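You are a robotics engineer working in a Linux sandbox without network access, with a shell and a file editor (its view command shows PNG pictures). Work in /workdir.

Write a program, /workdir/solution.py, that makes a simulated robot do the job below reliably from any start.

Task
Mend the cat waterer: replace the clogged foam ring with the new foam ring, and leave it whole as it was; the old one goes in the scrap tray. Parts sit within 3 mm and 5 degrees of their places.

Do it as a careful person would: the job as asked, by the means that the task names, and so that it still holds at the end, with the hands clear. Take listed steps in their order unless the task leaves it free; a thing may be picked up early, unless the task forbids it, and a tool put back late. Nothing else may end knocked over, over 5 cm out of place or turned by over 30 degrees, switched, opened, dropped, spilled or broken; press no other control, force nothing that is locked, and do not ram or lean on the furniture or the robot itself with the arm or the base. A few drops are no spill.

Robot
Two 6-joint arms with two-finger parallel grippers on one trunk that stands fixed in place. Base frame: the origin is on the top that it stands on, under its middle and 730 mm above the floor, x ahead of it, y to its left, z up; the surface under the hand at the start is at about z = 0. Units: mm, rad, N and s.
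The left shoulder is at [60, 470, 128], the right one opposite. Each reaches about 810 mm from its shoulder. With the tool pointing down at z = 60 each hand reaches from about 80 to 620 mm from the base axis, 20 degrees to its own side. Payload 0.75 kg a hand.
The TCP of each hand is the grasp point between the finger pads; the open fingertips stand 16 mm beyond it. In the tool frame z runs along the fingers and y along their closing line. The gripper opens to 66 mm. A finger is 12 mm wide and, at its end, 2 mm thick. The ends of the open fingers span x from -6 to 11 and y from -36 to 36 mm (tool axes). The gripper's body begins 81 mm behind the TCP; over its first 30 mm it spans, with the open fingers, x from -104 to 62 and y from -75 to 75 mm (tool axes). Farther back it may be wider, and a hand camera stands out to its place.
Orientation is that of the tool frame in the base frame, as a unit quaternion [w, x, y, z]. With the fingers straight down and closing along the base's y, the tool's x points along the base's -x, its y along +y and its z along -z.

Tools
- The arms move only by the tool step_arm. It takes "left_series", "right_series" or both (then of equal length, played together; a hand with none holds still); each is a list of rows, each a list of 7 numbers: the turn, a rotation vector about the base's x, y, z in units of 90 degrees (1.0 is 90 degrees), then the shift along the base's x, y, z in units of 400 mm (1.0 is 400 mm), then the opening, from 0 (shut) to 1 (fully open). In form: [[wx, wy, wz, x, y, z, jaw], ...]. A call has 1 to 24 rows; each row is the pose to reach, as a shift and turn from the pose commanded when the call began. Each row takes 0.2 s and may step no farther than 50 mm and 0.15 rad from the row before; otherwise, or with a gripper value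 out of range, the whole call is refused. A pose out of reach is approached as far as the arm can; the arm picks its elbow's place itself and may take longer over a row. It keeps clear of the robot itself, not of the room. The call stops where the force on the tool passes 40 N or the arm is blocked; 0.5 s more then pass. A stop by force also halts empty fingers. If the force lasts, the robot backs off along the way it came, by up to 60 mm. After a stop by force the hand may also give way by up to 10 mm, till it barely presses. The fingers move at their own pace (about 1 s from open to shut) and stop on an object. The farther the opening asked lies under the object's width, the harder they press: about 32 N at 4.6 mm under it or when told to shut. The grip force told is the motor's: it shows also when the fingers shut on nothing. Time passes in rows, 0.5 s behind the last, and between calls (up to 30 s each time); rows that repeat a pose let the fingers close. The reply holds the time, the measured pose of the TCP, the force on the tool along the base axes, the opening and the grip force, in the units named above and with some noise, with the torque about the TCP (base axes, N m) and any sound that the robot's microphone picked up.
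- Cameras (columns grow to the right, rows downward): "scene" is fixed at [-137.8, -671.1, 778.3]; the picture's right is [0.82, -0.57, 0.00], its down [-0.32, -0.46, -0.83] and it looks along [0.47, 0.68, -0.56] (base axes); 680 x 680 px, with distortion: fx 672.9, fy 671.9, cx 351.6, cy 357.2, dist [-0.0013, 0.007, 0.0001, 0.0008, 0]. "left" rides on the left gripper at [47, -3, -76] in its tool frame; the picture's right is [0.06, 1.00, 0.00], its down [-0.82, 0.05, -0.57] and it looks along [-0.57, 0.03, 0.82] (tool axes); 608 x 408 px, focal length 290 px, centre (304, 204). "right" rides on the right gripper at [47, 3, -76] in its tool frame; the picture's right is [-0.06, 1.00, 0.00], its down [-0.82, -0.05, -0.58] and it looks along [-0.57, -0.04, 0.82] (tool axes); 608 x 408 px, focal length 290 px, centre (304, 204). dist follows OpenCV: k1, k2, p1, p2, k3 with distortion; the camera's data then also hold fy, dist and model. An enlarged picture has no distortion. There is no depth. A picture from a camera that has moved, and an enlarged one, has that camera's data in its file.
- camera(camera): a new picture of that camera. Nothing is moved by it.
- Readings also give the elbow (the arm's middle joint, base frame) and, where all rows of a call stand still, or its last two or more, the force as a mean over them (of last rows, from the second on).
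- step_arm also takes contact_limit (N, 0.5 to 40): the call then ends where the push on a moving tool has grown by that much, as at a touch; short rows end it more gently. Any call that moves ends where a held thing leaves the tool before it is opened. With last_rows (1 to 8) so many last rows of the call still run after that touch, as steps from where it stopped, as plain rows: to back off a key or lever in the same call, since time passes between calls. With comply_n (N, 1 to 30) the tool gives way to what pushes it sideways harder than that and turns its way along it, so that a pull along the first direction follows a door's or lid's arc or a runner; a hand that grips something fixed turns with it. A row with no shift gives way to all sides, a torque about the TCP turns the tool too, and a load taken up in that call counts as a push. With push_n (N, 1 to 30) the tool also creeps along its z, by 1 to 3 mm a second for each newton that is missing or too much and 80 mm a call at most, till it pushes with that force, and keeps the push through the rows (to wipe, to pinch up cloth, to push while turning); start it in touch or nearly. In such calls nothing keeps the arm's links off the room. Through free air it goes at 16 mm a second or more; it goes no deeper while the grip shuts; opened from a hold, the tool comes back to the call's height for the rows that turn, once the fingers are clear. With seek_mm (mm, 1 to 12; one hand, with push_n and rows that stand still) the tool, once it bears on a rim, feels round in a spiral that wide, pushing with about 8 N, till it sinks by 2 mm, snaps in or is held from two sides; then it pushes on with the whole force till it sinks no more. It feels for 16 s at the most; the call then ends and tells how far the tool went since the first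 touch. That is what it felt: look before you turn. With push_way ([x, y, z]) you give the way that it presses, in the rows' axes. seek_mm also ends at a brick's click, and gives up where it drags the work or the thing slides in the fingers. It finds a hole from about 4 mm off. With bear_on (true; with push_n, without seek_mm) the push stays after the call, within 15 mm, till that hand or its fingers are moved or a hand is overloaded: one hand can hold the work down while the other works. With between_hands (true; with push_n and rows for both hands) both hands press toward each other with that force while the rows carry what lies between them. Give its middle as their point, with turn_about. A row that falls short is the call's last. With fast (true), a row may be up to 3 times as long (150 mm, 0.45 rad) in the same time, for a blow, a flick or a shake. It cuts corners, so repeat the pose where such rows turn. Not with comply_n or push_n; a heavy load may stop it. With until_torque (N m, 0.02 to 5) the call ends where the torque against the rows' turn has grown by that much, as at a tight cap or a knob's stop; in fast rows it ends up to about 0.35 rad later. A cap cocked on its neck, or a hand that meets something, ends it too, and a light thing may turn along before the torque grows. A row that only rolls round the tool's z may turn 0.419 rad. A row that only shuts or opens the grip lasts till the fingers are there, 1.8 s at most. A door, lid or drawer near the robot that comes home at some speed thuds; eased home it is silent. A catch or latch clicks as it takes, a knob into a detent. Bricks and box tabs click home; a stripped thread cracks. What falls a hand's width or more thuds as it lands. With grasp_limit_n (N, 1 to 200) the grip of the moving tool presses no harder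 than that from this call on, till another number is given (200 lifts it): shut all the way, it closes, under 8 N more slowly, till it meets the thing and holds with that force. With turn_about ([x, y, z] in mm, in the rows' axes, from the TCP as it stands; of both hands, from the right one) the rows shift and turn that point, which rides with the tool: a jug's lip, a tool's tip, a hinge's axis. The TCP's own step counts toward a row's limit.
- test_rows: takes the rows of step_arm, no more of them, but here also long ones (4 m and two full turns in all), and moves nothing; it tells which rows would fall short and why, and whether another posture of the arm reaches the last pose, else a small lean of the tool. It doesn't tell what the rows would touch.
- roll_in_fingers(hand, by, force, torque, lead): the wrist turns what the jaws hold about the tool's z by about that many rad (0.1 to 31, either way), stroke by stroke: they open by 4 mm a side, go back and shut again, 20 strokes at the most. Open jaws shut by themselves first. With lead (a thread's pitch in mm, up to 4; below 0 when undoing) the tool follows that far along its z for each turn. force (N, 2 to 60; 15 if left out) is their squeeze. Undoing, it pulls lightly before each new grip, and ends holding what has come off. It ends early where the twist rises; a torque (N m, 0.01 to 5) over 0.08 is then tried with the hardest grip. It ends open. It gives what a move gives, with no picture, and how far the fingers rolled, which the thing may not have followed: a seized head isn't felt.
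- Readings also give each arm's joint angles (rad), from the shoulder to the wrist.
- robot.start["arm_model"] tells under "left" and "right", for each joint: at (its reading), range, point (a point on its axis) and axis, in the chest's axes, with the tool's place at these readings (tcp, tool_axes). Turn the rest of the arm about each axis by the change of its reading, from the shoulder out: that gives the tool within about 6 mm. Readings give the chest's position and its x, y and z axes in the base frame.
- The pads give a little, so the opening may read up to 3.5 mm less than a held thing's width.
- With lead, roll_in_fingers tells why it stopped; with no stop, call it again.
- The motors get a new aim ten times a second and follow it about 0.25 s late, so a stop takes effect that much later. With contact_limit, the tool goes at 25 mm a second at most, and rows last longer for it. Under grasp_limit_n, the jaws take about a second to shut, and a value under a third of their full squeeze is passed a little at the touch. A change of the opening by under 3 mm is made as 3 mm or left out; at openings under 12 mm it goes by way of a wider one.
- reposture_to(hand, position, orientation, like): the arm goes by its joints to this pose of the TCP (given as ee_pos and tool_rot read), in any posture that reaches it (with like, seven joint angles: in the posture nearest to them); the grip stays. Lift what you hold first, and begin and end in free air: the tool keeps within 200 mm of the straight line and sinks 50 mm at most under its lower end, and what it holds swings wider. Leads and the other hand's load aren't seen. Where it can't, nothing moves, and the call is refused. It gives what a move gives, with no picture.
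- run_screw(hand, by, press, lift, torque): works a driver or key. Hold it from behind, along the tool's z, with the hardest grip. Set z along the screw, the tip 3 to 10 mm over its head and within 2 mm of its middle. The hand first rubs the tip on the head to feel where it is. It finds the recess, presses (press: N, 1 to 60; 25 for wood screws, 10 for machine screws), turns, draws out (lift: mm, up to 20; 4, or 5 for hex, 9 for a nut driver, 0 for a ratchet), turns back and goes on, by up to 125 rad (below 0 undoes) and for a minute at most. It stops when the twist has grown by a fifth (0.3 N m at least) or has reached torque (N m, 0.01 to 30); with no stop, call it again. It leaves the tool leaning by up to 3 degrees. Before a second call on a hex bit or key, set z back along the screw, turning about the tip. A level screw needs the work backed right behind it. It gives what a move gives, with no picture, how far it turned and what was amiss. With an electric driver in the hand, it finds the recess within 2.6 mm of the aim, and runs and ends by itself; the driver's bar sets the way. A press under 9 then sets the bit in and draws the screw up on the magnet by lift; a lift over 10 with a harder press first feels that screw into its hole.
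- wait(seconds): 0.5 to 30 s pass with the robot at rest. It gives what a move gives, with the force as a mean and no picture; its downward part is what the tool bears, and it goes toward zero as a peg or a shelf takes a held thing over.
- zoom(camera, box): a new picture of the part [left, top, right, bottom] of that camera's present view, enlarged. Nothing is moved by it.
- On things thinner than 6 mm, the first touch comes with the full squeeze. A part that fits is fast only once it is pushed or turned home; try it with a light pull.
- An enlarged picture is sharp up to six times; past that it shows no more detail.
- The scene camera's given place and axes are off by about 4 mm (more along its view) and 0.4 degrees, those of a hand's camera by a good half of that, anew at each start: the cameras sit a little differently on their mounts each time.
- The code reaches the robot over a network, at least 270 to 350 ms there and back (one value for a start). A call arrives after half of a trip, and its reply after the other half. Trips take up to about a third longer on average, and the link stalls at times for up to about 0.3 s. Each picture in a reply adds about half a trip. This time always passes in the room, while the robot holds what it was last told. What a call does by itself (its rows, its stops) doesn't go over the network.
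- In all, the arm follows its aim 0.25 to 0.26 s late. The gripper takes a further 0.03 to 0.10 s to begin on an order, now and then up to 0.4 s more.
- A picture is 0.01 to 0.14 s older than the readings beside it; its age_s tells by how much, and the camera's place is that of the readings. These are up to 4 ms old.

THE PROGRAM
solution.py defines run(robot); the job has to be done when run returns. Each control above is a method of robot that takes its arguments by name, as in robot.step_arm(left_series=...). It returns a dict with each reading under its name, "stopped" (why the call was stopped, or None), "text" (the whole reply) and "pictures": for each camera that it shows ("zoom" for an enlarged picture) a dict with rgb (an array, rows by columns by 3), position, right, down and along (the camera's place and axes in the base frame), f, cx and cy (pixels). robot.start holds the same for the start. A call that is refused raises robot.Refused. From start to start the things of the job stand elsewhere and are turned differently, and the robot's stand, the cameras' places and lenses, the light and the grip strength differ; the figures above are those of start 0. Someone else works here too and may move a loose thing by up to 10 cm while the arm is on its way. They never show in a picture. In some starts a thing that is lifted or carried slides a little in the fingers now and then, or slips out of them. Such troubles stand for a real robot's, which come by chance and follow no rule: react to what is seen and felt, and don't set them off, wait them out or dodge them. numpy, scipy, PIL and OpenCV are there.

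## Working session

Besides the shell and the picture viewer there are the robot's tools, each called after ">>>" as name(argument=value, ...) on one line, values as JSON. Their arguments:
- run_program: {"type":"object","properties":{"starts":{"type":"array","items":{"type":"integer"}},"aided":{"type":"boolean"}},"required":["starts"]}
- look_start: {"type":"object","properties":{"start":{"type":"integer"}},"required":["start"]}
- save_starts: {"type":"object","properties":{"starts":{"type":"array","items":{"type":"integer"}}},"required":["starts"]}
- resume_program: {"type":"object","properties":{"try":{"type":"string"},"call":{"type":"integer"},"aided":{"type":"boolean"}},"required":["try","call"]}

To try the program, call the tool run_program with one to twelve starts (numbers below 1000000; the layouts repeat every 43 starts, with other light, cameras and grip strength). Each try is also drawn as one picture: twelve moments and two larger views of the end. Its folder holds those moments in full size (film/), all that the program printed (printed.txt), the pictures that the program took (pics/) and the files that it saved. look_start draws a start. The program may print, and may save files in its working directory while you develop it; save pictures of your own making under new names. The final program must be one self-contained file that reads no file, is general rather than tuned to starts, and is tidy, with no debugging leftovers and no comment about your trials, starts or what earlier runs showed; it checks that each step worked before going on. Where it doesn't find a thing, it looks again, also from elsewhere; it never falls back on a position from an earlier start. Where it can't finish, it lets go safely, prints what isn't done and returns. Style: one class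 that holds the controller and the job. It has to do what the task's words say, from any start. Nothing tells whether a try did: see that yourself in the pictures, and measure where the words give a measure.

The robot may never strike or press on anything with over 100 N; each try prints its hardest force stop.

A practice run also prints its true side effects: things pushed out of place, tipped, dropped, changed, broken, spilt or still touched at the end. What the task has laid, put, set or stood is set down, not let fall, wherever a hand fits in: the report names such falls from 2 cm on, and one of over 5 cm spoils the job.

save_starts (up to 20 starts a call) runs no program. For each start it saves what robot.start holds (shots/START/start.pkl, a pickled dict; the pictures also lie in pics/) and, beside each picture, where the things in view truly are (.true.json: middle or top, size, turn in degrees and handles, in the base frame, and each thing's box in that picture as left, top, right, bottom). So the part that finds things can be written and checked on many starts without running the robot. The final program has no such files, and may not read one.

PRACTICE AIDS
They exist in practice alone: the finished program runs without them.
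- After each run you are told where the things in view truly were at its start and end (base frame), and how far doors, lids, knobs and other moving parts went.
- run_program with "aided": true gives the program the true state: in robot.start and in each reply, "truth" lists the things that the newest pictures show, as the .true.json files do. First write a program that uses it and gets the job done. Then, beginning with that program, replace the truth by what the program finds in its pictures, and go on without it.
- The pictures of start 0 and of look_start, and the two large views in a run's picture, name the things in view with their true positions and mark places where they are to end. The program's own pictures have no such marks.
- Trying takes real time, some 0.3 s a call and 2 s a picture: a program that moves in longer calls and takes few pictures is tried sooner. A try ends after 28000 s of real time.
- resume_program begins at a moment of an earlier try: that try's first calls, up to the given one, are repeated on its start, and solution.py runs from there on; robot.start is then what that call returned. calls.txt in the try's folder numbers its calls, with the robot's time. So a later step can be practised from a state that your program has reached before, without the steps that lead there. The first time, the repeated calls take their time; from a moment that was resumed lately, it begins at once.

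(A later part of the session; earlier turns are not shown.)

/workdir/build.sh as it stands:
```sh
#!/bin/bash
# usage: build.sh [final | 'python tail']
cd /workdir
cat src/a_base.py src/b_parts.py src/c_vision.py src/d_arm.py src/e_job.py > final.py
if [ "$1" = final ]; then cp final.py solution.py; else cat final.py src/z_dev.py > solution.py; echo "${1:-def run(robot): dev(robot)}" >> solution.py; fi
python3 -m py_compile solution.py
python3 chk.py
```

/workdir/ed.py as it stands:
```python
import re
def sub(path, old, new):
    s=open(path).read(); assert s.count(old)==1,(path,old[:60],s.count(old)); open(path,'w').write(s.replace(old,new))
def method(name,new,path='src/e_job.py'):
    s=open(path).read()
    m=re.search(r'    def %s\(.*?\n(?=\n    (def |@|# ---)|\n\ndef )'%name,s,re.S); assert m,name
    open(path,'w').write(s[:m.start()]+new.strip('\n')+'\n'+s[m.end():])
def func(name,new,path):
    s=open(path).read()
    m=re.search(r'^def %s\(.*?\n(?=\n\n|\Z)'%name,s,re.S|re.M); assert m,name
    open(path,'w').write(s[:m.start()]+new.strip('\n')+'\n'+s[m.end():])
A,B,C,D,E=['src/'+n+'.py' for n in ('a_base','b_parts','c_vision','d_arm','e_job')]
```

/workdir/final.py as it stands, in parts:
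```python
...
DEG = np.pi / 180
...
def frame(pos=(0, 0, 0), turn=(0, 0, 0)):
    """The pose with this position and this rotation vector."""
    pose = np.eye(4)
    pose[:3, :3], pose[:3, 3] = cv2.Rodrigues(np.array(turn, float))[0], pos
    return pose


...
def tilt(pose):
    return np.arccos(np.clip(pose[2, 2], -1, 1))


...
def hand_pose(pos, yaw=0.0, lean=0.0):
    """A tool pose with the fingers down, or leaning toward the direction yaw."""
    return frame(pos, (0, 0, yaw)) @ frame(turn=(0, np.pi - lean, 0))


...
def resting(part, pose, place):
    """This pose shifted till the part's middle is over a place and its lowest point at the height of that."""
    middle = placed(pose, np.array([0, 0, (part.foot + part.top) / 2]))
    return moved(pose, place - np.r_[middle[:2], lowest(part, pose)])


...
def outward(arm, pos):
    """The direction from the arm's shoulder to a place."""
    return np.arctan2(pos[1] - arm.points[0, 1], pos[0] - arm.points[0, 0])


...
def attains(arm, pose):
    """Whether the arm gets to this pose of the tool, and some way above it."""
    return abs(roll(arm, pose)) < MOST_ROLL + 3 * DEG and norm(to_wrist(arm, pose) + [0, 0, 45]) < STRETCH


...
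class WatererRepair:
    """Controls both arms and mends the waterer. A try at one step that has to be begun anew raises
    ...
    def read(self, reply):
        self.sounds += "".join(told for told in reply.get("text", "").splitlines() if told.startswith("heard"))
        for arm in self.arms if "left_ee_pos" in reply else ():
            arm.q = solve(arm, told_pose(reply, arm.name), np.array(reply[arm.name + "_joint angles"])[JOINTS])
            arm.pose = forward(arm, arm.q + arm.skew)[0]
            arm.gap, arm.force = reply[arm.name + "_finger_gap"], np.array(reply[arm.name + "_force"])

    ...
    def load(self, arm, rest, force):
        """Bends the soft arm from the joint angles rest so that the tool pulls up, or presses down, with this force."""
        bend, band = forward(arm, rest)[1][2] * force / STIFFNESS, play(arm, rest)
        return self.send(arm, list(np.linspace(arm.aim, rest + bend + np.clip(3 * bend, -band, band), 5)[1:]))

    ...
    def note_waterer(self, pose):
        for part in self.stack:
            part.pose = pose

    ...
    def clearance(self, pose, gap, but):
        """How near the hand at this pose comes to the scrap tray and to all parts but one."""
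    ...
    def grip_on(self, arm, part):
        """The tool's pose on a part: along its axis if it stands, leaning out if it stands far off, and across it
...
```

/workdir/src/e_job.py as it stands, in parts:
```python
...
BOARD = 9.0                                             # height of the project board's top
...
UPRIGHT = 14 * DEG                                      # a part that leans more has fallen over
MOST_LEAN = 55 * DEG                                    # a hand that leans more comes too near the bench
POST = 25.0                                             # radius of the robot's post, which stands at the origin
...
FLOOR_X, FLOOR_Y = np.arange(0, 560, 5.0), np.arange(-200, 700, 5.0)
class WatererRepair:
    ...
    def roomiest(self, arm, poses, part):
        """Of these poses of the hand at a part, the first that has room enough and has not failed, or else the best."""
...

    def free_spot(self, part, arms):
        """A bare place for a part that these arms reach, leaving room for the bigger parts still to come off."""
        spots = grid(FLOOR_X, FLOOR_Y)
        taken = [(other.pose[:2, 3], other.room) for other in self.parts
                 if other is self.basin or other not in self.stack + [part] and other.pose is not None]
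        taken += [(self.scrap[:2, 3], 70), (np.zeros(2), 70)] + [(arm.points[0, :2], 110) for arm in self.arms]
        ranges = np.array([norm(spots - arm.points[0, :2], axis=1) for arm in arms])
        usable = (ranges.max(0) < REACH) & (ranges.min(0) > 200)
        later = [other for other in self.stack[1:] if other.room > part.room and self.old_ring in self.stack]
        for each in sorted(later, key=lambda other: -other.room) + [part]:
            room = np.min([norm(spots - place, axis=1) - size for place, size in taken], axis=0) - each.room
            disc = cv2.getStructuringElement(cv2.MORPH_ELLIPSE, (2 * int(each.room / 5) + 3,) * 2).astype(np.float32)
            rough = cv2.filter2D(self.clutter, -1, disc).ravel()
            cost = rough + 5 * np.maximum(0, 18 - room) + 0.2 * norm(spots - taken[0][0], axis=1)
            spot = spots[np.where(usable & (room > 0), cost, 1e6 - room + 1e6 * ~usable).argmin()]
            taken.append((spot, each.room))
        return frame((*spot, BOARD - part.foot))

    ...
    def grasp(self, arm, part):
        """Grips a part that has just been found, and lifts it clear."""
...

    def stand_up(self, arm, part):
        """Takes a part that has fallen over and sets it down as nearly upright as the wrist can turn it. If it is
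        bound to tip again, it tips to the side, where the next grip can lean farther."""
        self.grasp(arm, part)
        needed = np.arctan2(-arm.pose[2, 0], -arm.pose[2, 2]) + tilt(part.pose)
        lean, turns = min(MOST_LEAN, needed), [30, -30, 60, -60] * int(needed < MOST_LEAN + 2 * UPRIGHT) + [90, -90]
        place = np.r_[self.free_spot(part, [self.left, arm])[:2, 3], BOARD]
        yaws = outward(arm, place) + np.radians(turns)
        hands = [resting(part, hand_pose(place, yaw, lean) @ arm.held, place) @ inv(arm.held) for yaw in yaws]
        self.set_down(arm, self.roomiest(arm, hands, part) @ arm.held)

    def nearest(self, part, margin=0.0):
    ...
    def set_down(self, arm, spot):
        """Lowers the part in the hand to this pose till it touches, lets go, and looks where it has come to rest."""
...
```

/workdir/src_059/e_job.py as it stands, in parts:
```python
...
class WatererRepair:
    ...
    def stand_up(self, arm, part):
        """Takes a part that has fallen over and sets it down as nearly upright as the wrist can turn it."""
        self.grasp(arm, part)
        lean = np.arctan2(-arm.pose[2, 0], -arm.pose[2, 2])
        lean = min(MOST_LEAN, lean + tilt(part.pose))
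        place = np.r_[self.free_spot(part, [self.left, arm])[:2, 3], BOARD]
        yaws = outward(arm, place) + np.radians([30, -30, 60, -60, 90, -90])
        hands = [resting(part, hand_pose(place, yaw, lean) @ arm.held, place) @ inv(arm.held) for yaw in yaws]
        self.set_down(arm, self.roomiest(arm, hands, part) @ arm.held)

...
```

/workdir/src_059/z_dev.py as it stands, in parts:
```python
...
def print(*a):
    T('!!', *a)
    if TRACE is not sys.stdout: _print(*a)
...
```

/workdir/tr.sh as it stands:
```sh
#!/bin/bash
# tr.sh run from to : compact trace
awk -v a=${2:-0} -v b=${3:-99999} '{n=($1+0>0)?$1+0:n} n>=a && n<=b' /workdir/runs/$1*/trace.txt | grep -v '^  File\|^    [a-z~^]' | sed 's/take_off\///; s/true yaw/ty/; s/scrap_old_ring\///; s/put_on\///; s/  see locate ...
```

```bash
cd /workdir && cat t96.py; cat rp.py | head -40; sed -n 1,84p src/b_parts.py
```

```text
from lib import *
log=pickle.load(open('runs/056_start96/log.pkl','rb'))
ims=[cv2.imdecode(log[n][2]['pictures']['left']['png'],1)[...,::-1] for n in (67,69,73,89)]
mont(ims,'o.png',2)
"""offline replay: from rp import *; replay('014_start17'); then pictures by show(n)"""
import sys,io,os,contextlib
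os.system('cd /workdir; cat src/a_base.py src/b_parts.py src/c_vision.py src/d_arm.py src/e_job.py src/z_dev.py > /tmp/rp_src.py')
from mont import mont
import numpy as np,cv2
def replay(run,upto=10**6,quiet=True,body=None):
    g={'OFFLINE':True,'SEEN':[]}; buf=io.StringIO()
    with contextlib.redirect_stdout(buf if quiet else sys.stdout):
        exec(compile(open('/tmp/rp_src.py').read(),'/tmp/rp_src.py','exec'),g)
        try: g['dev'](None,run,upto,body)
        except SystemExit: pass
    g['OUT']=buf.getvalue(); return g
def overlay(g,n,k=1,crop=None,which=None):
    im=None; L=[e for e in g['SEEN'] if e[0]==n and e[2].name!='fingertips']
    for i,(m,v,sh,T,q,a,kw) in enumerate(L if which is None else [L[w] for w in which]):
        if im is None: im=cv2.resize((v.rgb[...,::-1]*(0.7+0.3*v.free[...,None])+60*(1-v.free[...,None])*np.array([1,0,0])).clip(0,255).astype(np.uint8),None,fx=k,fy=k,interpolation=cv2.INTER_CUBIC)
        oth=next((x for x in a if isinstance(x,list) and x and isinstance(x[0],tuple) and isinstance(x[0][0],list)),())
        for p in g['project'](v,g['placed'](T,g['outline'](v,sh,T,np.vstack([sh.edges,sh.pattern]),oth)[0])):
            if abs(p).max()<3000: cv2.circle(im,tuple(int(x) for x in ((p+.5)*k-.5)*16),13,[(0,0,255),(0,200,0),(255,0,255),(0,200,255)][i%4],-1,cv2.LINE_AA,4)
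    if crop: im=im[int(crop[1]*k):int(crop[3]*k),int(crop[0]*k):int(crop[2]*k)].copy()
    cv2.putText(im,str(n),(3,14),0,.5,(0,255,255),1); return im
# ---------------------------------------------------------------- the parts
# Heights count from the basin's foot with the waterer whole, so a part in its place has the basin's pose.
# Edges are rows of a point and a direction; solids are rings (r0, r1, z0, z1); walls are (r, z0, z1).

COLOURS = {"pink": (335, 28, 0.10), "green": (145, 35, 0.16),       # hue, width, least saturation
           "brown": (42, 30, 0.18), "blue": (212, 22, 0.40), "red": (357, 16, 0.45)}


def line(a, b, count):
    way = np.subtract(b, a)
    return np.c_[a + np.outer((np.arange(count) + 0.5) / count, way), np.tile(way / norm(way), (count, 1))]


def repeated(count, edges):
    turns = [frame(turn=(0, 0, 2 * np.pi * i / count)) for i in range(count)]
    return np.vstack([np.c_[placed(t, edges[:, :3]), placed(t, edges[:, 3:])] for t in turns])


def circles(*rings):
    return np.vstack([repeated(int(np.clip(2 * r, 30, 110)), np.array([[r, 0, z, 0, 1, 0.0]])) for r, z in rings])


def bars(count, r0, r1, z, inner, outer):
    return repeated(count, np.vstack([line((r0, s * inner, z), (r1, s * outer, z), 3) for s in (-0.5, 0.5)]))


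def petals(z):
    a = np.linspace(-1.7, 1.7, 11)
    return repeated(8, np.c_[17.9 + 8.6 * np.cos(a), 7.1 * np.sin(a), 0 * a + z, -1.2 * np.sin(a), np.cos(a), 0 * a])


def tint(name, r, z):
    return name, circles((r, z))[::3, :3]


def make_part(name, edges, solids, **more):
    """Besides its shape, a part has the height of its foot and top and the room that it takes with the hand round
    it. The grip on it has a height, a turn and a width, and the fingers come at it with a given opening.
    Slants are the angles, in degrees, at which it may lie after a fall. Heading is its turn in the waterer."""
    plain = dict(pattern=np.zeros((0, 6)), fold=0, walls=[], tints=[], room=50, twist=0, opening=66, soft=False,
                 slants=(15, 30, 45), pose=None, heading=None)
    return SimpleNamespace(name=name, edges=edges, solids=solids, **{**plain, **more})


def make_ring(name, colour):
    return make_part(name, circles((27.9, 36), (19.6, 36.6), (27.9, 6.2), (19.7, 6.5)), [(19.7, 28, 6, 36.5)],
                     walls=[(28, 6, 36)], tints=[tint(colour, 24, 26)], foot=6, top=38, grip=34, width=51, soft=True,
                     slants=(22, 45, 68, 90))


def make_parts():
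    basin = make_part(
        "basin", circles((84.7, 67.7), (79.3, 68.3), (77.9, 48.6), (70, 48.6), (70, 11), (64, 5), (79, 3)),
        [(79.5, 84, 49, 68), (70, 79, 0, 49), (0, 70, 0, 5)], foot=0, top=70, room=88, grip=0)
    pump = make_part(
        "pump", circles((16.9, 37.5), (18.6, 6.3)), [(0, 18.6, 6, 35.5), (0, 16.9, 35, 37.5)], walls=[(18.7, 8, 35)],
        foot=6, top=49, grip=34, width=37.4, opening=58, slants=(25, 55, 90))
    riser = make_part(
        "riser tube", circles((26, 40.5), (6.8, 120.8), (4.8, 121)), [(0, 26, 39, 41), (0, 7.5, 41, 121)],
        walls=[(7.9, 48, 118)], foot=39, top=122, grip=108, width=14.5, opening=36, slants=(20, 40, 60, 80, 102))
    tray = make_part(
        "filter tray", circles((75.3, 62.3), (70.8, 62.1), (70.8, 54.5), (14.3, 86), (8.7, 86)),
        [(9, 14.3, 54, 86), (71, 75.3, 50, 62), (9, 75, 50, 54.5)], pattern=bars(18, 30, 63, 54.5, 2.3, 2.3),
        fold=18, tints=[tint("green", 72, 57)], foot=50, top=86, room=77, grip=82, width=30, opening=52)
    carbon = make_part(
        "carbon filter", circles((67.8, 61), (60.7, 61), (29.5, 61), (20.4, 81.1), (16.5, 82)),
        [(16.5, 20.4, 61, 82), (16.5, 67.8, 54, 61)], pattern=bars(6, 33, 59, 61, 8, 14),
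        fold=6, foot=54, top=82, room=68, grip=83, width=40.7, opening=62)
    lid = make_part(
        "steel top", circles((86, 77.4), (85.6, 71), (81.7, 77.7), (78.1, 72.9), (28.5, 73.5), (25.2, 99.2),
                             (21.5, 99.5)),
        [(21.5, 26, 74, 99.5), (81.7, 86, 70, 77.4), (21.5, 86, 70, 73)], pattern=bars(24, 62, 74, 73.3, 2.3, 2.3),
        walls=[(26.6, 78, 97)], fold=24, foot=64, top=100, room=87, grip=96, width=53.5)
    flower = make_part(
        "flower spout", circles((9.8, 132.5), (14.3, 107)), [(0, 25, 125, 129.6), (0, 14.3, 108, 125)],
        pattern=np.vstack([petals(125), petals(129.6)]), walls=[(14.3, 107, 123)], tints=[tint("pink", 18, 128)],
        fold=8, foot=108, top=136, grip=132, width=50, twist=67.5 * DEG, slants=(30, 57, 90, 125, 165))
    old, new = make_ring("clogged foam ring", "brown"), make_ring("new foam ring", "blue")
    return basin, pump, old, new, riser, tray, carbon, lid, flower


def joined(parts):
    """These parts in their places as one shape, with the colours of the top one and the pattern of the top disc."""
    disc = max(reversed(parts), key=lambda part: part.fold > 0 and part.room > 60)
```

```bash
cd /workdir && sed -n 1,94p src/z_dev.py | cut -c1-260
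```

```text
# ================================================================ development harness (not part of the final file)
import pickle, sys, traceback, json, time
np.set_printoptions(precision=1, suppress=True, linewidth=220)
TRACE = open('trace.txt', 'w') if not globals().get('OFFLINE') else sys.stdout
_print = print
def T(*a): _print(*a, file=TRACE, flush=True)
def print(*a):
    T('!!', *a)
    if TRACE is not sys.stdout: _print(*a)
class Break(BaseException): pass
class Tape:
    brk = False
    """Logs every call; first replays the calls of an earlier run from its log."""
    def __init__(s, robot, replay=None, upto=0):
        s.r, s.log, s.n, s.upto, s.truth, s.last = robot, [], 0, upto, {}, None
        s.Refused = getattr(robot, 'Refused', KeyError)
        s.old = pickle.load(open(f'/workdir/runs/{replay}/log.pkl', 'rb')) if replay else None
        s.start = s.keep('start', {}, s.thaw(s.old[0][2]) if replay else dict(robot.start))
    def thaw(s, r):
        r = dict(r); r['pictures'] = {k: {**p, 'rgb': cv2.imdecode(p['png'], 1)} for k, p in r.get('pictures', {}).items()}; return r
    def keep(s, name, kw, r):
        o = dict(r); o['pictures'] = {k: {**{a: b for a, b in p.items() if a != 'rgb'}, 'png': p['png'] if 'png' in p else cv2.imencode('.png', np.asarray(p['rgb'], np.uint8))[1]} for k, p in (r.get('pictures') or {}).items()}
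        s.log.append((name, kw, o))
        if 'left_ee_pos' in r: s.last = r
        if o['pictures']: s.truth = {t['name']: t for t in r.get('truth') or []}
        return r
    def __getattr__(s, name):
        def call(**kw):
            if s.brk and s.n == s.upto: s.brk = False; raise Break()
            s.n += 1
            if s.old and s.n <= s.upto:
                if s.n >= len(s.old): raise SystemExit('end of log')
                assert s.old[s.n][0] == name, (s.n, s.old[s.n][0], name)
                return s.keep(name, s.old[s.n][1], s.thaw(s.old[s.n][2]))
            if s.r is None: raise SystemExit('end of replay')
            return s.keep(name, kw, getattr(s.r, name)(**kw))
        return call
    def save(s): pickle.dump(s.log, open('log.pkl', 'wb'))
def instrument(job, tape):
    g = globals(); depth = [0]
    def where(): return '/'.join(f.name for f in traceback.extract_stack() if f.name in vars(WatererRepair) and f.name not in ('mend', 'send', 'attempt'))
    send = job.send
    def traced(arm, aims, **kw):
        try: return send(arm, aims, **kw)
        finally:
            r = tape.last; extra = [l for l in r['text'].split('\n') if not l.startswith(('left_', 'right_', 'time', 'chest', 'stopped')) and 'joints allow' not in l]
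            T(tape.n, arm.name[0].upper(), where(), arm.pose[:3, 3], 'F', r.get(arm.name + '_mean force') or r[arm.name + '_force'], 'gap', arm.gap, r[arm.name + '_grip_force'], (r['stopped'] or '').replace('stopped in ', '').replace('the force on the tool cha
    job.send = traced
    def wrap(name):
        f = g[name]
        def w(view, shape, *a, **k):
            depth[0] += 1
            try: pose, q = f(view, shape, *a, **k)
            finally: depth[0] -= 1
            if not depth[0]:
                t = next((t for n, t in tape.truth.items() if shape.name in n and 'leaflet' not in n), None); e = ''
                if t and 'centre' in t:
                    ref = next((p for p in job.parts if p.name == shape.name), job.basin)
                    e = 'err %s true yaw %s tilt %s' % (placed(pose, np.array([0, 0, (ref.foot + ref.top) / 2])) - t['centre'], t.get('yaw'), t.get('tilt'))
                T(tape.n, '  see', name, shape.name, pose[:3, 3], np.degrees([-pose[1, 2], pose[0, 2], heading(pose)]), 'q %.2f' % q, e)
                if g.get('SEEN') is not None: SEEN.append((tape.n, SimpleNamespace(**vars(view[0] if isinstance(view, list) else view)), shape, pose, q, a, k))
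            return pose, q
        g[name] = w
    wrap('locate'); wrap('refine')
    lf = g['locate_fallen']
    def lf2(views, part, *a):
        depth[0] += 1
        try: out = lf(views, part, *a)
        finally: depth[0] -= 1
        t = next((t for n, t in tape.truth.items() if part.name in n), None)
        T(tape.n, '  locate_fallen', part.name, [(placed(p, np.array([0, 0, (part.foot + part.top) / 2])), round(tilt(p) / DEG)) for p in out], t and (t['centre'], t.get('tilt')))
        return out
    g['locate_fallen'] = lf2
def dev(robot, replay=None, upto=0, body=None, after=None):
    tape = Tape(robot, replay, upto); job = WatererRepair(tape); instrument(job, tape); globals()['JOB'] = job
    tape.brk = bool(after)
    try:
        try: (body or WatererRepair.mend)(job)
        except Break: after(job, tape)
    except Exception: T(traceback.format_exc()[-1500:]); print(traceback.format_exc()[-120:])
    finally:
        if robot is not None: tape.save()
    for a in job.arms: T(a.name, 'skew', a.skew * 1e3, 'mount', a.mount)
    print('calls', tape.n, 'time', tape.last['time'])
    return job

def mishaps(plan):
    """plan: {(part name, nth lift): (dx, dy, height of lowest point or None, lean deg, yaw deg)}: the hand drops the part there"""
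    def body(job):
        let_up, count = job.let_up, {}
        def hook():
            let_up()
```

```bash
cd /workdir && cat > t60.py <<'EOF'
import pickle,cv2,numpy as np
exec(open('final.py').read())
np.set_printoptions(precision=1,suppress=True,linewidth=200)
log=pickle.load(open('runs/056_start96/log.pkl','rb'))
s=dict(log[0][2]); s['pictures']={k:{**p,'rgb':cv2.imdecode(p['png'],1)} for k,p in s['pictures'].items()}
job=WatererRepair(SimpleNamespace(start=s))
job.note_waterer(frame((360,200,9)))
job.stack=[job.basin,job.pump,job.old_ring]
for p,(x,y) in ((job.new_ring,(248,-3)),(job.tray,(227,326)),(job.carbon,(102,221)),(job.lid,(454,371)),(job.flower,(115,82))): p.pose=frame((x,y,9-p.foot))
job.scrap=frame((310,470,31))
d=np.array([45.5,32,-12]); d=d/norm(d); ax=np.cross([0,0,1],d)
job.riser.pose=frame((319.8,14.4,45),ax/norm(ax)*np.arccos(d[2]))
arm=job.left; part=job.riser
def spy(arm,poses,part):
    for p in poses: print(p[:3,3],round(np.degrees(np.arctan2(-p[2,0],-p[2,2]))),attains(arm,p),round(job.clearance(p,part.opening,part),1))
    return poses[0]
job.roomiest=spy
job.grip_on(arm,part)
EOF
python3 t60.py
```

```text
[408.2  76.5  29.2] -35 True -1.3
[393.8  66.4  29.2] -35 True -1.7
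[379.4  56.3  29.2] -35 True -3.9
[366.6  47.3  31.5] -35 True -2.8
[408.6  76.9  30.9] 0 True -1.9
[394.2  66.7  30.9] 0 True 3.7
[379.8  56.6  30.9] 0 True 9.9
[367.   47.6  33.2] 0 True 16.2
```

```bash
cd /workdir && cat > e5.py <<'EOF'
from ed import *
method('stand_up', '''    def stand_up(self, arm, part):
        """Takes a part that has fallen over and sets it down as nearly upright as the wrist can turn it. If it is
        bound to tip again, it tips to the side on an open spot, where the next grip can lean farther."""
        self.grasp(arm, part)
        needed = np.arctan2(-arm.pose[2, 0], -arm.pose[2, 2]) + tilt(part.pose)
        lean, tips = min(MOST_LEAN, needed), needed > MOST_LEAN + 2 * UPRIGHT
        place = np.r_[self.free_spot(part, [self.left, arm], 120 if tips else 18)[:2, 3], BOARD]
        yaws = outward(arm, place) + np.radians([90, -90] if tips else [30, -30, 60, -60, 90, -90])
        hands = [resting(part, hand_pose(place, yaw, lean) @ arm.held, place) @ inv(arm.held) for yaw in yaws]
        self.set_down(arm, self.roomiest(arm, hands, part) @ arm.held)
''')
sub(E,'def free_spot(self, part, arms):','def free_spot(self, part, arms, spare=18):')
sub(E,'np.maximum(0, 18 - room)','np.maximum(0, spare - room)')
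EOF
python3 e5.py && ./build.sh 'def run(robot): resumed(robot, ["056_start77","056_start93","056_start96","053_start83"], steps=1)' && cat >> t60.py <<'EOF'
job.clutter=np.zeros((len(FLOOR_X),len(FLOOR_Y)),np.float32)
for sp in 18,60,120: print(job.free_spot(part,[arm],sp)[:3,3])
EOF
python3 t60.py | tail -3; grep -n "def map_clutter" -A 25 src/c_vision.py
```

```text
[515. 220. -30.]
[460. 570. -30.]
[495. 625. -30.]
266:def map_clutter(views, waterer):
267-    """For each cell of the bench, how far the views show it as other than bare and even: 0 to 1."""
268-    cells, total, count = grid(FLOOR_X, FLOOR_Y, [BOARD / 2]), 0.1, 0.1
269-    for view in views:
270-        pixels, tensor = project(view, cells), slopes(view, 1.6)
271-        behind = hidden([(0, 95, 0, 85), (0, 35, 0, 145)], cells - waterer[:3, 3], (view.pose - waterer)[:3, 3])
272-        seen = sample(view.free, pixels) * ~behind
273-        total = total + seen * np.clip(np.sqrt(sample(tensor[..., 0] + tensor[..., 2], pixels)) / 0.03 - 0.7, 0, 1)
274-        count = count + seen
275-    return (total / count).reshape(len(FLOOR_X), -1).astype(np.float32)
276-
277-
```

```bash
cd /workdir && cat > e6.py <<'EOF'
from ed import *
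sub(E,'120 if tips else 18','60 * tips')
sub(E,'def free_spot(self, part, arms, spare=18):','def free_spot(self, part, arms, spare=0):')
sub(E,'''            disc = cv2.getStructuringElement(cv2.MORPH_ELLIPSE, (2 * int(each.room / 5) + 3,) * 2).astype(np.float32)
            rough = cv2.filter2D(self.clutter, -1, disc).ravel()
            cost = rough + 5 * np.maximum(0, spare - room)''','''            disc = cv2.getStructuringElement(cv2.MORPH_ELLIPSE, (2 * int((each.room + spare) / 5) + 3,) * 2)
            rough = cv2.filter2D(self.clutter, -1, disc.astype(np.float32)).ravel()
            cost = rough + 5 * np.maximum(0, 18 + spare - room)''')
EOF
python3 e6.py && ./build.sh 'def run(robot): resumed(robot, ["056_start77","056_start93","056_start96","053_start83"], steps=1)'
```

```text
(no output)
```

>>> resume_program(try="056_start96", call=267, aided=true)

```text
start 96: the program ran to its end; ended at 1098 s after 106 calls; force stops 4, the hardest at 48 N; side effects: none; picture: runs/061_start96/film.png
truly, at the start (base frame, mm): new foam ring middle [248.0, -3.0, 25.0], turned 36.0 degrees; filter tray middle [360.0, 200.0, 77.0], turned -90.0 degrees; carbon filter middle [360.0, 200.0, 77.0], turned -90.0 degrees; steel top middle [360.0, 200.0, 91.0], turned -90.0 degrees; riser tube middle [360.0, 200.0, 90.0], turned -90.0 degrees; flower spout middle [360.0, 200.0, 131.0], turned -90.0 degrees; scrap top [310.0, 470.0, 13.0], turned -90.0 degrees; scrap tray middle [310.0, 470.0, 22.0], turned -90.0 degrees; red shorts middle [304.0, -379.0, 34.0], its own corners (two of the hem, then the upper outer ends) [[258.0, -369.0, 1.0], [267.0, -498.0, 1.0], [371.0, -497.0, 5.0], [397.0, -349.0, 2.0]], the middle of its top edge [324.0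, -455.0, 1.0], 18% lying open; waterer basin middle [360.0, 200.0, 44.0], turned -90.0 degrees; grey project board middle [360.0, 200.0, 5.0], turned -90.0 degrees; address label middle [240.0, 710.0, 77.0], turned -90.0 degrees; label feeder middle [266.0, 710.0, 40.0], turned -90.0 degrees; toy fish middle [97.0, 665.0, 13.0], turned -5.0 degrees; cat waterer leaflet middle [657.0, 200.0, 133.0], turned -90.0 degrees
truly, at the end (base frame, mm): new foam ring middle [248.0, -3.0, 25.0], turned 36.0 degrees; filter tray middle [227.0, 326.0, 27.0], turned -90.0 degrees; carbon filter middle [102.0, 221.0, 14.0], turned -90.0 degrees; steel top middle [454.0, 371.0, 27.0], turned 158.0 degrees; cordless pump middle [363.0, 198.0, 38.0], turned -90.0 degrees; riser tube middle [351.0, 681.0, 18.0], turned -122.0 degrees; flower spout middle [115.0, 82.0, 14.0], turned -91.0 degrees; clogged foam ring middle [362.0, 198.0, 31.0], turned -91.0 degrees; scrap top [310.0, 470.0, 13.0], turned -90.0 degrees; address label middle [238.0, 709.0, 77.0], turned -91.0 degrees; label feeder middle [264.0, 709.0, 40.0], turned -91.0 degrees; treat box middle [98.0, 755.0, 18.0], turned -87.0 degrees; toy fish middle [97.0, 665.0, 13.0], turned -5.0 degrees; scrap tray middle [310.0, 470.0, 22.0], turned -90.0 degrees; small brown carton right top flap middle [195.0, 910.0, 6.0], turned to -0.0 degrees (shut 90.0, open 0.0); small brown carton back top flap middle [199.0, 940.0, 13.0], turned to 0.0 degrees (shut 90.0, open 0.0)
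truly, parts that move: small brown carton right top flap turns from 90 (shut) to 0 (open) degrees: -0 at the start, -0 to -0 on the way, -0 at the end; small brown carton back top flap turns from 90 (shut) to 0 (open) degrees: 0 at the start, 0 to 0 on the way, 0 at the end; small brown carton back wall turns from 90 (shut) to 0 (open) degrees: 178 at the start, 178 to 178 on the way, 178 at the end
The riser tube has fallen over.
The left hand met something on its way.
The riser tube has fallen over.
The riser tube is no longer where it was.
The riser tube has fallen over.
The left hand met something on its way.
The riser tube has fallen over.
The riser tube is no longer where it was.
The riser tube has fallen over.
The left hand met something on its way.
The left hand met something on its way.
Stopped, since a step failed again and again. Not done: take off the riser tube; put the clogged foam ring in the scrap tray; see that the pump sits; put on the new foam ring; put on the riser tube; put on the filter tray; put on the carbon filter; put on the steel top; put on the flower spout; take the hands clear.
calls 373 time 1098.3
```

>>> resume_program(try="053_start83", call=134)

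```text
start 83: the program ran to its end; ended at 476 s after 57 calls; force stops 0; side effects: none; picture: runs/062_start83/film.png
truly, at the start (base frame, mm): new foam ring middle [255.0, 15.0, 25.0], turned 154.0 degrees; filter tray middle [360.0, 150.0, 77.0], turned -90.0 degrees; steel top middle [360.0, 150.0, 91.0], turned -90.0 degrees; riser tube middle [360.0, 150.0, 90.0], turned -90.0 degrees; flower spout middle [360.0, 150.0, 131.0], turned -90.0 degrees; scrap top [310.0, 420.0, 13.0], turned -90.0 degrees; scrap tray middle [310.0, 420.0, 22.0], turned -90.0 degrees; red shorts middle [304.0, -429.0, 34.0], its own corners (two of the hem, then the upper outer ends) [[258.0, -419.0, 1.0], [267.0, -548.0, 1.0], [371.0, -547.0, 5.0], [397.0, -399.0, 2.0]], the middle of its top edge [324.0, -505.0, 1.0], 18% lying open; address label middle [240.0, 660.0, 77.0], turned -90.0 degrees; waterer basin middle [360.0, 150.0, 44.0], turned -90.0 degrees; label feeder middle [266.0, 660.0, 40.0], turned -90.0 degrees; grey project board middle [360.0, 150.0, 5.0], turned -90.0 degrees; toy fish middle [97.0, 615.0, 13.0], turned -5.0 degrees; pate can middle [-5.0, 615.0, 17.0], turned -90.0 degrees; treat box middle [98.0, 705.0, 18.0], turned -87.0 degrees
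truly, at the end (base frame, mm): new foam ring middle [255.0, 15.0, 25.0], turned 154.0 degrees; filter tray middle [233.0, 276.0, 27.0], turned -90.0 degrees; carbon filter middle [101.0, 173.0, 14.0], turned -90.0 degrees; steel top middle [457.0, 316.0, 27.0], turned -89.0 degrees; cordless pump middle [360.0, 150.0, 38.0], turned -90.0 degrees; riser tube middle [410.0, 624.0, 44.0], turned 57.0 degrees; flower spout middle [441.0, 472.0, 23.0], turned -90.0 degrees; clogged foam ring middle [360.0, 150.0, 31.0], turned -90.0 degrees; scrap top [310.0, 420.0, 13.0], turned -90.0 degrees; label feeder middle [266.0, 660.0, 40.0], turned -90.0 degrees; address label middle [240.0, 660.0, 77.0], turned -90.0 degrees; scrap tray middle [310.0, 420.0, 22.0], turned -90.0 degrees; toy fish middle [97.0, 615.0, 13.0], turned -5.0 degrees; treat box middle [98.0, 705.0, 18.0], turned -87.0 degrees; red shorts middle [304.0, -429.0, 34.0], its own corners (two of the hem, then the upper outer ends) [[258.0, -419.0, 1.0], [267.0, -548.0, 1.0], [371.0, -547.0, 5.0], [397.0, -399.0, 2.0]], the middle of its top edge [324.0, -505.0, 1.0], 18% lying open; small brown carton right top flap middle [195.0, 860.0, 6.0], turned to -0.0 degrees (shut 90.0, open 0.0)
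truly, parts that move: small brown carton back top flap turns from 90 (shut) to 0 (open) degrees: 0 at the start, 0 to 0 on the way, 0 at the end; small brown carton right wall turns from 90 (shut) to 0 (open) degrees: 2 at the start, 2 to 2 on the way, 2 at the end; small brown carton back wall turns from 90 (shut) to 0 (open) degrees: 178 at the start, 178 to 178 on the way, 178 at the end; small brown carton right top flap turns from 90 (shut) to 0 (open) degrees: -0 at the start, -0 to -0 on the way, -0 at the end
The riser tube has fallen over.
The fingers met something on their way round the riser tube.
The riser tube has fallen over.
The waterer is mended.
calls 191 time 475.2
```

```bash
cd /workdir && cat > t61.py <<'EOF'
import sys,pickle,io,contextlib,numpy as np,cv2
from types import SimpleNamespace
def state(r,upto):
    log = pickle.load(open(f"/workdir/runs/{r}/log.pkl", "rb"))
    g={'OFFLINE':True}
    with contextlib.redirect_stdout(io.StringIO()):
        exec(compile(open(f'/workdir/runs/{r}/solution.py').read(), 's', 'exec'), g); Old=g['Tape']
        class T2(Old):
            def __init__(s, robot, replay=None, upto_=0): Old.__init__(s, None, r, upto)
            def save(s): pass
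        g['Tape']=T2
        try: g['run'](SimpleNamespace(start=log[0][2]))
        except SystemExit: pass
    return g['JOB'],log
if __name__=='__main__':
    job,log=state('056_start96',40)
    np.save('cl96.npy',job.clutter)
    im=cv2.resize((job.clutter[::-1,::-1]*255).astype(np.uint8),None,fx=5,fy=5,interpolation=0)
    sc=cv2.imdecode(log[0][2]['pictures']['scene']['png'],1)[...,::-1]
    cv2.imwrite('o.png',np.hstack([cv2.cvtColor(im,8),cv2.resize(sc,(560,560))]))
EOF
OMP_NUM_THREADS=1 timeout 500 python3 t61.py; ./tr.sh 061_start96 289 375 | grep -v "see riser tube.*q 0\.[0-4]" | grep -v "find/travel\|withdraw" | cut -c1-190 | head -40
```

```text
289 L take/stand_up/grasp/rise [337.6 -4.9 141.8] F [-3.64, 6.44, -1.99] gap 14.4 32.9 
291 L take/stand_up/set_down/travel [345.4 677. 153.3] F [-3.53, -0.35, -0.75] gap 14.4 33.3 
292 see riser tube [383.7 615.7 73.5] [-35.5 -22.6 -168.4] q 0.61 err [-1. 2.6 0.2] ty 148.0 tilt 46
293 L take/stand_up/set_down [348.3 676.4 123. ] F [1.22, -0.29, 1.16] gap 14.4 32.9 
294 L take/stand_up/set_down/lower [345.9 679.3 72.1] F [0.6, 0.6, 3.1] gap 14.4 33.0 row 18: touch
295 L take/stand_up/set_down/release/set_jaw [348.2 678.9 72. ] F [6.87, 1.72, -0.68] gap 35.3 0.1 
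296 L take/stand_up/set_down/release/rise [345. 677.4 119.9] F [-0.42, 0.12, -1.93] gap 36.4 0.0 
307 locate_fallen riser tube [(array([354.2, 679.9, 14.7]), 104), (array([292. , 711. , 60.4]), 88), (array([400.4, 616.4, 42.7]), 90)] ([351.0, 681.0, 18.0], 102)
308 L take/stand_up/set_down/find/sight_fallen/travel [321.7 698.2 91.8] F [-5.1, -2.15, 18.19] gap 65.9 0.1 row 12: the force on the tool passed its limit a stops so far
!! The left hand met something on its way.
314 see riser tube [436.4 533.1 59.1] [-45.6 -16.5 -0.1] q 0.75 err [62.2 -83.8 -1.7] ty -122.0 tilt 102
!! The riser tube has fallen over.
316 L take/stand_up/grasp/close_on/travel [404.5 623.7 47. ] F [1.0, 0.32, 1.08] gap 65.9 0.0 stops so far: 1, the hardest at 40 N
!! The riser tube is no longer where it was.
324 see riser tube [377. 605.7 53.4] [-49.4 -16.6 -1.9] q 0.57 err [2.7 -5.9 1.8] ty -122.0 tilt 102
324 see riser tube [375.2 604.2 59.2] [-48.4 -14.4 3.1] q 0.59 err [3.9 -8.9 3.1] ty -122.0 tilt 102
!! The riser tube has fallen over.
325 L take/stand_up/grasp/close_on/travel [346.4 701. 89.8] F [-0.5, 1.5, 4.2] gap 65.9 0.1 row 24: the force on the tool passed its limit a stops so far: 2, the hardest 
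!! The left hand met something on its way.
332 see riser tube [406.2 524.8 58.1] [-49. -11.8 -9.3] q 0.76 err [38.6 -87.4 1.9] ty -122.0 tilt 102
!! The riser tube has fallen over.
334 L take/stand_up/grasp/close_on/travel [385.9 619.4 53.7] F [1.02, 1.06, 5.15] gap 65.9 0.0 stops so far: 2, the hardest at 43 N
!! The riser tube is no longer where it was.
342 see riser tube [371. 611.6 53.7] [-49.5 -14.6 -5. ] q 0.50 err [-0.6 0.1 0.7] ty -122.0 tilt 102
344 see riser tube [373.8 605.2 60.4] [-46.4 -10.1 -11.1] q 0.53 err [8.6 -10.7 -2.7] ty -122.0 tilt 102
344 see riser tube [377.1 606.7 52.7] [-48. -13.1 -8.1] q 0.50 err [7.6 -6.8 -5.1] ty -122.0 tilt 102
!! The riser tube has fallen over.
348 L take/stand_up/grasp/close_on/travel [394.6 624.6 57.1] F [0.44, -3.23, 11.15] gap 65.9 0.0 row 16: the force on the tool passed its limit a stops so far: 3, the har
!! The left hand met something on its way.
357 see riser tube [376.6 606. 56. ] [-47.8 -13.5 -18.1] q 0.54 err [6.6 -7.8 -2.1] ty -122.0 tilt 102
357 see riser tube [377.2 606.8 54.7] [-48. -14.3 16.5] q 0.54 err [6. -6.7 -2.3] ty -122.0 tilt 102
359 see riser tube [376.8 616.6 63.9] [-44.7 -17.2 1.8] q 0.51 err [1.6 -1.5 1.8] ty -122.0 tilt 102
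359 see riser tube [377.9 615.3 61.3] [-45.7 -18. 7.2] q 0.52 err [1.6 -1.5 1.9] ty -122.0 tilt 102
364 locate_fallen riser tube [(array([351. , 684. , 15.6]), 103), (array([390.1, 609.2, 32.1]), 89), (array([328.6, 576.7, 36.6]), 89)] ([351.0, 681.0, 18.0], 102)
365 L take/find/sight_fallen/travel [320.3 707. 92. ] F [-7.5, -2.75, 28.21] gap 65.9 0.0 row 11: the force on the tool passed its limit a stops so far: 4, the hardest at
!! The left hand met something on its way.
!! Stopped, since a step failed again and again. Not done: take off the riser tube; put the clogged foam ring in the scrap tray; see that the pump sits; put on the new fo
left skew [-13.2 -3.5 11.5 13.1 -26.4 27.3] mount [2.2 -0. -3.2]
right skew [14.5 15.4 -25.4 -12.9 -42.7 -5.1] mount [-1.5 1.8 -2.6]
!! calls 373 time 1098.3
```

View /workdir/o.png

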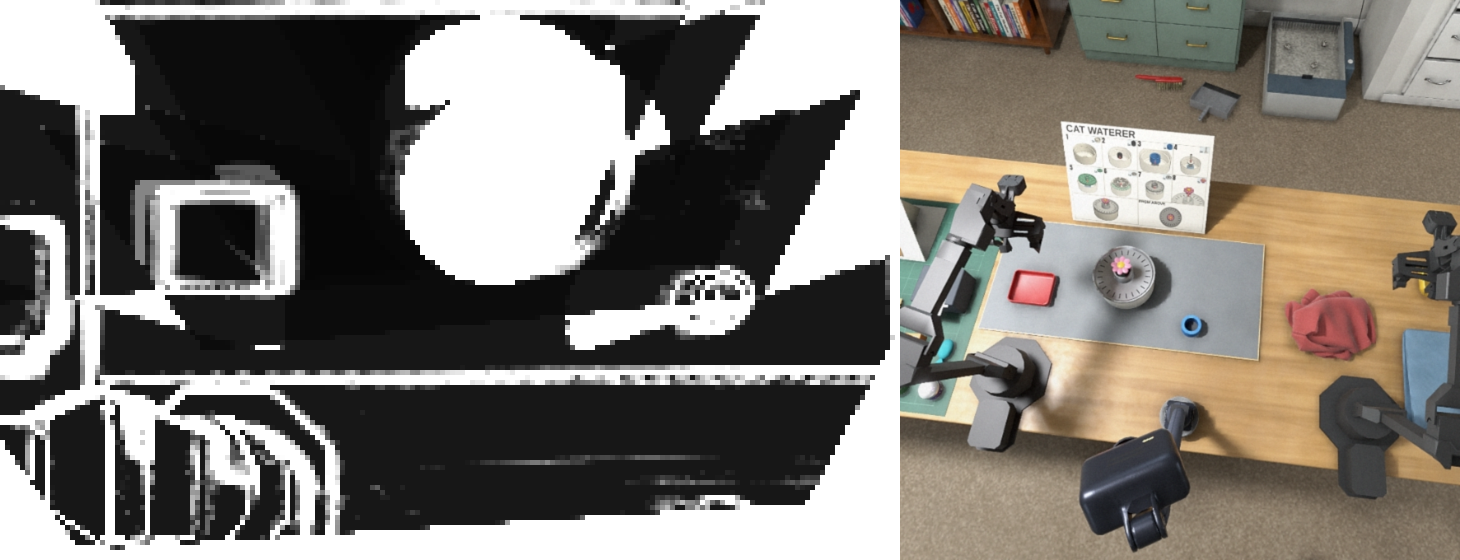

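```bash
cd /workdir && cp src_059/e_job.py src/e_job.py && cat > e7.py <<'EOF'
from ed import *
sub(E,'''        lean = np.arctan2(-arm.pose[2, 0], -arm.pose[2, 2])
        lean = min(MOST_LEAN, lean + tilt(part.pose))
''','''        lean, height = np.arctan2(-arm.pose[2, 0], -arm.pose[2, 2]), inv(arm.held)[2, 3] - part.foot
        lean = min(lean + tilt(part.pose), MOST_LEAN + (20 * DEG if height > 45 else 0))
''')
sub(E,'# a hand that leans more comes too near the bench','# a low hand that leans more comes too near the bench')
EOF
python3 e7.py && ./build.sh 'def run(robot): resumed(robot, ["056_start77","056_start93","056_start96","053_start83"], steps=1)'
```

```text
(no output)
```

>>> resume_program(try="056_start96", call=267, aided=true)

```text
start 96: the program ran to its end; ended at 865 s after 54 calls; force stops 0; side effects: none; picture: runs/063_start96/film.png
truly, at the start (base frame, mm): new foam ring middle [248.0, -3.0, 25.0], turned 36.0 degrees; filter tray middle [360.0, 200.0, 77.0], turned -90.0 degrees; carbon filter middle [360.0, 200.0, 77.0], turned -90.0 degrees; steel top middle [360.0, 200.0, 91.0], turned -90.0 degrees; riser tube middle [360.0, 200.0, 90.0], turned -90.0 degrees; flower spout middle [360.0, 200.0, 131.0], turned -90.0 degrees; scrap top [310.0, 470.0, 13.0], turned -90.0 degrees; scrap tray middle [310.0, 470.0, 22.0], turned -90.0 degrees; red shorts middle [304.0, -379.0, 34.0], its own corners (two of the hem, then the upper outer ends) [[258.0, -369.0, 1.0], [267.0, -498.0, 1.0], [371.0, -497.0, 5.0], [397.0, -349.0, 2.0]], the middle of its top edge [324.0, -455.0, 1.0], 18% lying open; waterer basin middle [360.0, 200.0, 44.0], turned -90.0 degrees; grey project board middle [360.0, 200.0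, 5.0], turned -90.0 degrees; address label middle [240.0, 710.0, 77.0], turned -90.0 degrees; label feeder middle [266.0, 710.0, 40.0], turned -90.0 degrees; toy fish middle [97.0, 665.0, 13.0], turned -5.0 degrees; cat waterer leaflet middle [657.0, 200.0, 133.0], turned -90.0 degrees
truly, at the end (base frame, mm): new foam ring middle [248.0, -3.0, 25.0], turned 36.0 degrees; filter tray middle [227.0, 326.0, 27.0], turned -90.0 degrees; carbon filter middle [102.0, 221.0, 14.0], turned -90.0 degrees; steel top middle [454.0, 371.0, 27.0], turned 158.0 degrees; cordless pump middle [363.0, 198.0, 38.0], turned -90.0 degrees; riser tube middle [351.0, 39.0, 51.0], turned 25.0 degrees; flower spout middle [115.0, 82.0, 14.0], turned -91.0 degrees; clogged foam ring middle [362.0, 198.0, 31.0], turned -91.0 degrees; scrap top [310.0, 470.0, 13.0], turned -90.0 degrees; waterer basin middle [360.0, 200.0, 44.0], turned -90.0 degrees; grey project board middle [360.0, 200.0, 5.0], turned -90.0 degrees; red shorts middle [304.0, -379.0, 34.0], its own corners (two of the hem, then the upper outer ends) [[258.0, -369.0, 1.0], [267.0, -498.0, 1.0], [371.0, -497.0, 5.0], [397.0, -349.0, 2.0]], the middle of its top edge [324.0, -455.0, 1.0], 18% lying open; cat waterer leaflet middle [657.0, 200.0, 133.0], turned -90.0 degrees; scrap tray middle [310.0, 470.0, 22.0], turned -90.0 degrees
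The riser tube has fallen over.
The waterer is mended.
calls 321 time 864.0
```

```bash
cd /workdir && ./tr.sh 063_start96 288 322 | grep -v "see riser tube.*q 0\.[0-3]" | cut -c1-190 | head -40
```

```text
288 L take/stand_up/grasp/close_on/settle [340.1 -2.4 29.6] F [-0.6, 0.86, -1.15] gap 36.0 0.1 
289 L take/stand_up/grasp/close_on/settle [338.8 -4.1 30.4] F [1.42, -2.07, -1.23] gap 36.0 0.0 
290 L take/stand_up/grasp/close_on/settle [338.8 -3.7 32.6] F [3.38, -5.95, 0.1] gap 36.0 0.0 
291 L take/stand_up/grasp/close_on/settle [337.8 -1.3 30.6] F [-0.57, 0.4, 0.78] gap 36.0 0.1 
292 L take/stand_up/grasp/close_on/set_jaw [336.8 0.3 28.3] F [-2.08, 3.12, 0.65] gap 14.4 33.2 
293 L take/stand_up/grasp/rise [338.3 0.3 140.2] F [-3.84, 6.51, -2.44] gap 14.4 33.2 
295 L take/stand_up/set_down/travel [366. 38.8 151.3] F [-0.65, 4.21, 0.36] gap 14.4 33.0 
296 see riser tube [327.2 39.7 52.2] [-0.2 26.4 122.4] q 0.58 err [8.3 4. -0.4] ty 27.0 tilt 25
296 see riser tube [326.9 39.6 51.3] [-0.3 26.3 124.2] q 0.59 err [7.8 4. -1.2] ty 27.0 tilt 25
297 L take/stand_up/set_down [362.4 38.5 129.3] F [0.4, -0.72, 0.86] gap 14.4 32.7 
298 L take/stand_up/set_down/lower [362.1 40.6 85. ] F [0.5, -1.4, 1.9] gap 14.4 33.0 row 16: touch
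299 L take/stand_up/set_down/release/set_jaw [361.8 41.2 84.1] F [0.11, -1.54, -0.19] gap 36.4 0.1 
300 L take/stand_up/set_down/release/rise [362.7 42.5 134.1] F [-0.02, 0.8, -1.79] gap 36.4 0.2 
301 L take/stand_up/set_down/find/travel [322. 40.3 174.4] F [2.11, -4.19, 1.79] gap 65.9 0.0 
302 see riser tube [337.9 38.1 -30. ] [0. -0. 123.] q 0.65 err [7.8 3.1 -0.5] ty 25.0 tilt 0
303 L take/find/travel [297.8 40.1 164. ] F [2.93, -5.26, 1.44] gap 65.9 0.0 
304 see riser tube [337.8 38.4 -29.6] [0. -0.2 123. ] q 0.66 err [7.6 3.3 -0.1] ty 25.0 tilt 0
305 L take/grasp/close_on/travel [336.9 43.3 117.8] F [0.61, -1.42, 1.1] gap 65.9 0.1 
306 see riser tube [337.2 38.1 -29.4] [0.2 0.1 123.4] q 0.74 err [7.3 2.9 0.1] ty 25.0 tilt 0
307 L take/grasp/close_on/settle [336.7 39.2 110.3] F [3.14, -5.11, 0.84] gap 36.0 0.1 
308 L take/grasp/close_on/settle [338.2 42.5 107.4] F [0.76, -0.97, 1.32] gap 36.0 0.1 
309 L take/grasp/close_on/settle [337.5 42. 105.3] F [-2.68, 4.38, -0.47] gap 36.0 0.0 
310 L take/grasp/close_on/lower [338.8 37.4 79.1] F [0.38, -0.81, 1.57] gap 36.0 0.0 
311 L take/grasp/close_on/settle [338.4 39.3 77.9] F [2.79, -4.59, -0.32] gap 36.0 0.2 
312 L take/grasp/close_on/settle [338.1 40.1 79.8] F [3.01, -4.82, -0.45] gap 36.0 0.0 
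313 L take/grasp/close_on/set_jaw [337.4 41.4 80.2] F [3.03, -4.9, -0.16] gap 14.4 33.2 
314 L take/grasp/rise [339.3 40.4 194.3] F [-3.45, 5.41, -2.6] gap 14.4 33.2 
315 L put_aside/stand_at/set_down/travel [362.1 44.2 144.3] F [3.98, -5.79, 1.02] gap 14.4 32.9 
316 see riser tube [362.2 40.5 34.4] [-0.2 -0.5 123.6] q 0.72 err [6.5 2.8 -0.1] ty 25.0 tilt 1
317 L put_aside/stand_at/set_down [359. 44. 120.4] F [0.43, -1.35, 1.35] gap 14.4 32.9 
318 L put_aside/stand_at/set_down/lower [358.5 43.7 79.6] F [-0.3, 0.2, 0.9] gap 14.4 32.8 row 15: touch
319 L put_aside/stand_at/set_down/release/set_jaw [356.7 46.3 80.5] F [-2.22, 3.35, -0.93] gap 36.4 0.1 
320 L put_aside/stand_at/set_down/release/rise [354.7 47.2 128.4] F [-0.05, 0.62, -1.82] gap 36.4 0.0 
321 see riser tube [357.4 41.5 -29.5] [0.1 0.1 123.2] q 0.67 err [6.5 2.4 0. ] ty 25.0 tilt 0
!! The waterer is mended.
left skew [-13.2 -3.5 11.5 13.1 -26.4 27.3] mount [2.2 -0. -3.2]
right skew [14.5 15.4 -25.4 -12.9 -42.7 -5.1] mount [-1.5 1.8 -2.6]
!! calls 321 time 864.0
```

>>> resume_program(try="053_start83", call=134)

```text
start 83: the program ran to its end; ended at 480 s after 58 calls; force stops 0; side effects: none; picture: runs/064_start83/film.png
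truly, at the start (base frame, mm): new foam ring middle [255.0, 15.0, 25.0], turned 154.0 degrees; filter tray middle [360.0, 150.0, 77.0], turned -90.0 degrees; steel top middle [360.0, 150.0, 91.0], turned -90.0 degrees; riser tube middle [360.0, 150.0, 90.0], turned -90.0 degrees; flower spout middle [360.0, 150.0, 131.0], turned -90.0 degrees; scrap top [310.0, 420.0, 13.0], turned -90.0 degrees; scrap tray middle [310.0, 420.0, 22.0], turned -90.0 degrees; red shorts middle [304.0, -429.0, 34.0], its own corners (two of the hem, then the upper outer ends) [[258.0, -419.0, 1.0], [267.0, -548.0, 1.0], [371.0, -547.0, 5.0], [397.0, -399.0, 2.0]], the middle of its top edge [324.0, -505.0, 1.0], 18% lying open; address label middle [240.0, 660.0, 77.0], turned -90.0 degrees; waterer basin middle [360.0, 150.0, 44.0], turned -90.0 degrees; label feeder middle [266.0, 660.0, 40.0], turned -90.0 degrees; grey project board middle [360.0, 150.0, 5.0], turned -90.0 degrees; toy fish middle [97.0, 615.0, 13.0], turned -5.0 degrees; pate can middle [-5.0, 615.0, 17.0], turned -90.0 degrees; treat box middle [98.0, 705.0, 18.0], turned -87.0 degrees
truly, at the end (base frame, mm): new foam ring middle [255.0, 15.0, 25.0], turned 154.0 degrees; filter tray middle [233.0, 276.0, 27.0], turned -90.0 degrees; carbon filter middle [101.0, 173.0, 14.0], turned -90.0 degrees; steel top middle [457.0, 316.0, 27.0], turned -89.0 degrees; cordless pump middle [360.0, 150.0, 38.0], turned -90.0 degrees; riser tube middle [408.0, 625.0, 44.0], turned 40.0 degrees; flower spout middle [441.0, 472.0, 23.0], turned -90.0 degrees; clogged foam ring middle [360.0, 150.0, 31.0], turned -90.0 degrees; scrap top [310.0, 420.0, 13.0], turned -90.0 degrees; label feeder middle [266.0, 660.0,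 40.0], turned -90.0 degrees; address label middle [240.0, 660.0, 77.0], turned -90.0 degrees; scrap tray middle [310.0, 420.0, 22.0], turned -90.0 degrees; toy fish middle [97.0, 615.0, 13.0], turned -5.0 degrees; treat box middle [98.0, 705.0, 18.0], turned -87.0 degrees; small brown carton right top flap middle [195.0, 860.0, 6.0], turned to -0.0 degrees (shut 90.0, open 0.0); red shorts middle [304.0, -429.0, 34.0], its own corners (two of the hem, then the upper outer ends) [[258.0, -419.0, 1.0], [267.0, -548.0, 1.0], [371.0, -547.0, 5.0], [397.0, -399.0, 2.0]], the middle of its top edge [324.0, -505.0, 1.0], 18% lying open
truly, parts that move: small brown carton back top flap turns from 90 (shut) to 0 (open) degrees: 0 at the start, 0 to 0 on the way, 0 at the end; small brown carton right top flap turns from 90 (shut) to 0 (open) degrees: -0 at the start, -0 to -0 on the way, -0 at the end
The riser tube has fallen over.
The fingers met something on their way round the riser tube.
The riser tube has fallen over.
The waterer is mended.
calls 192 time 479.5
```

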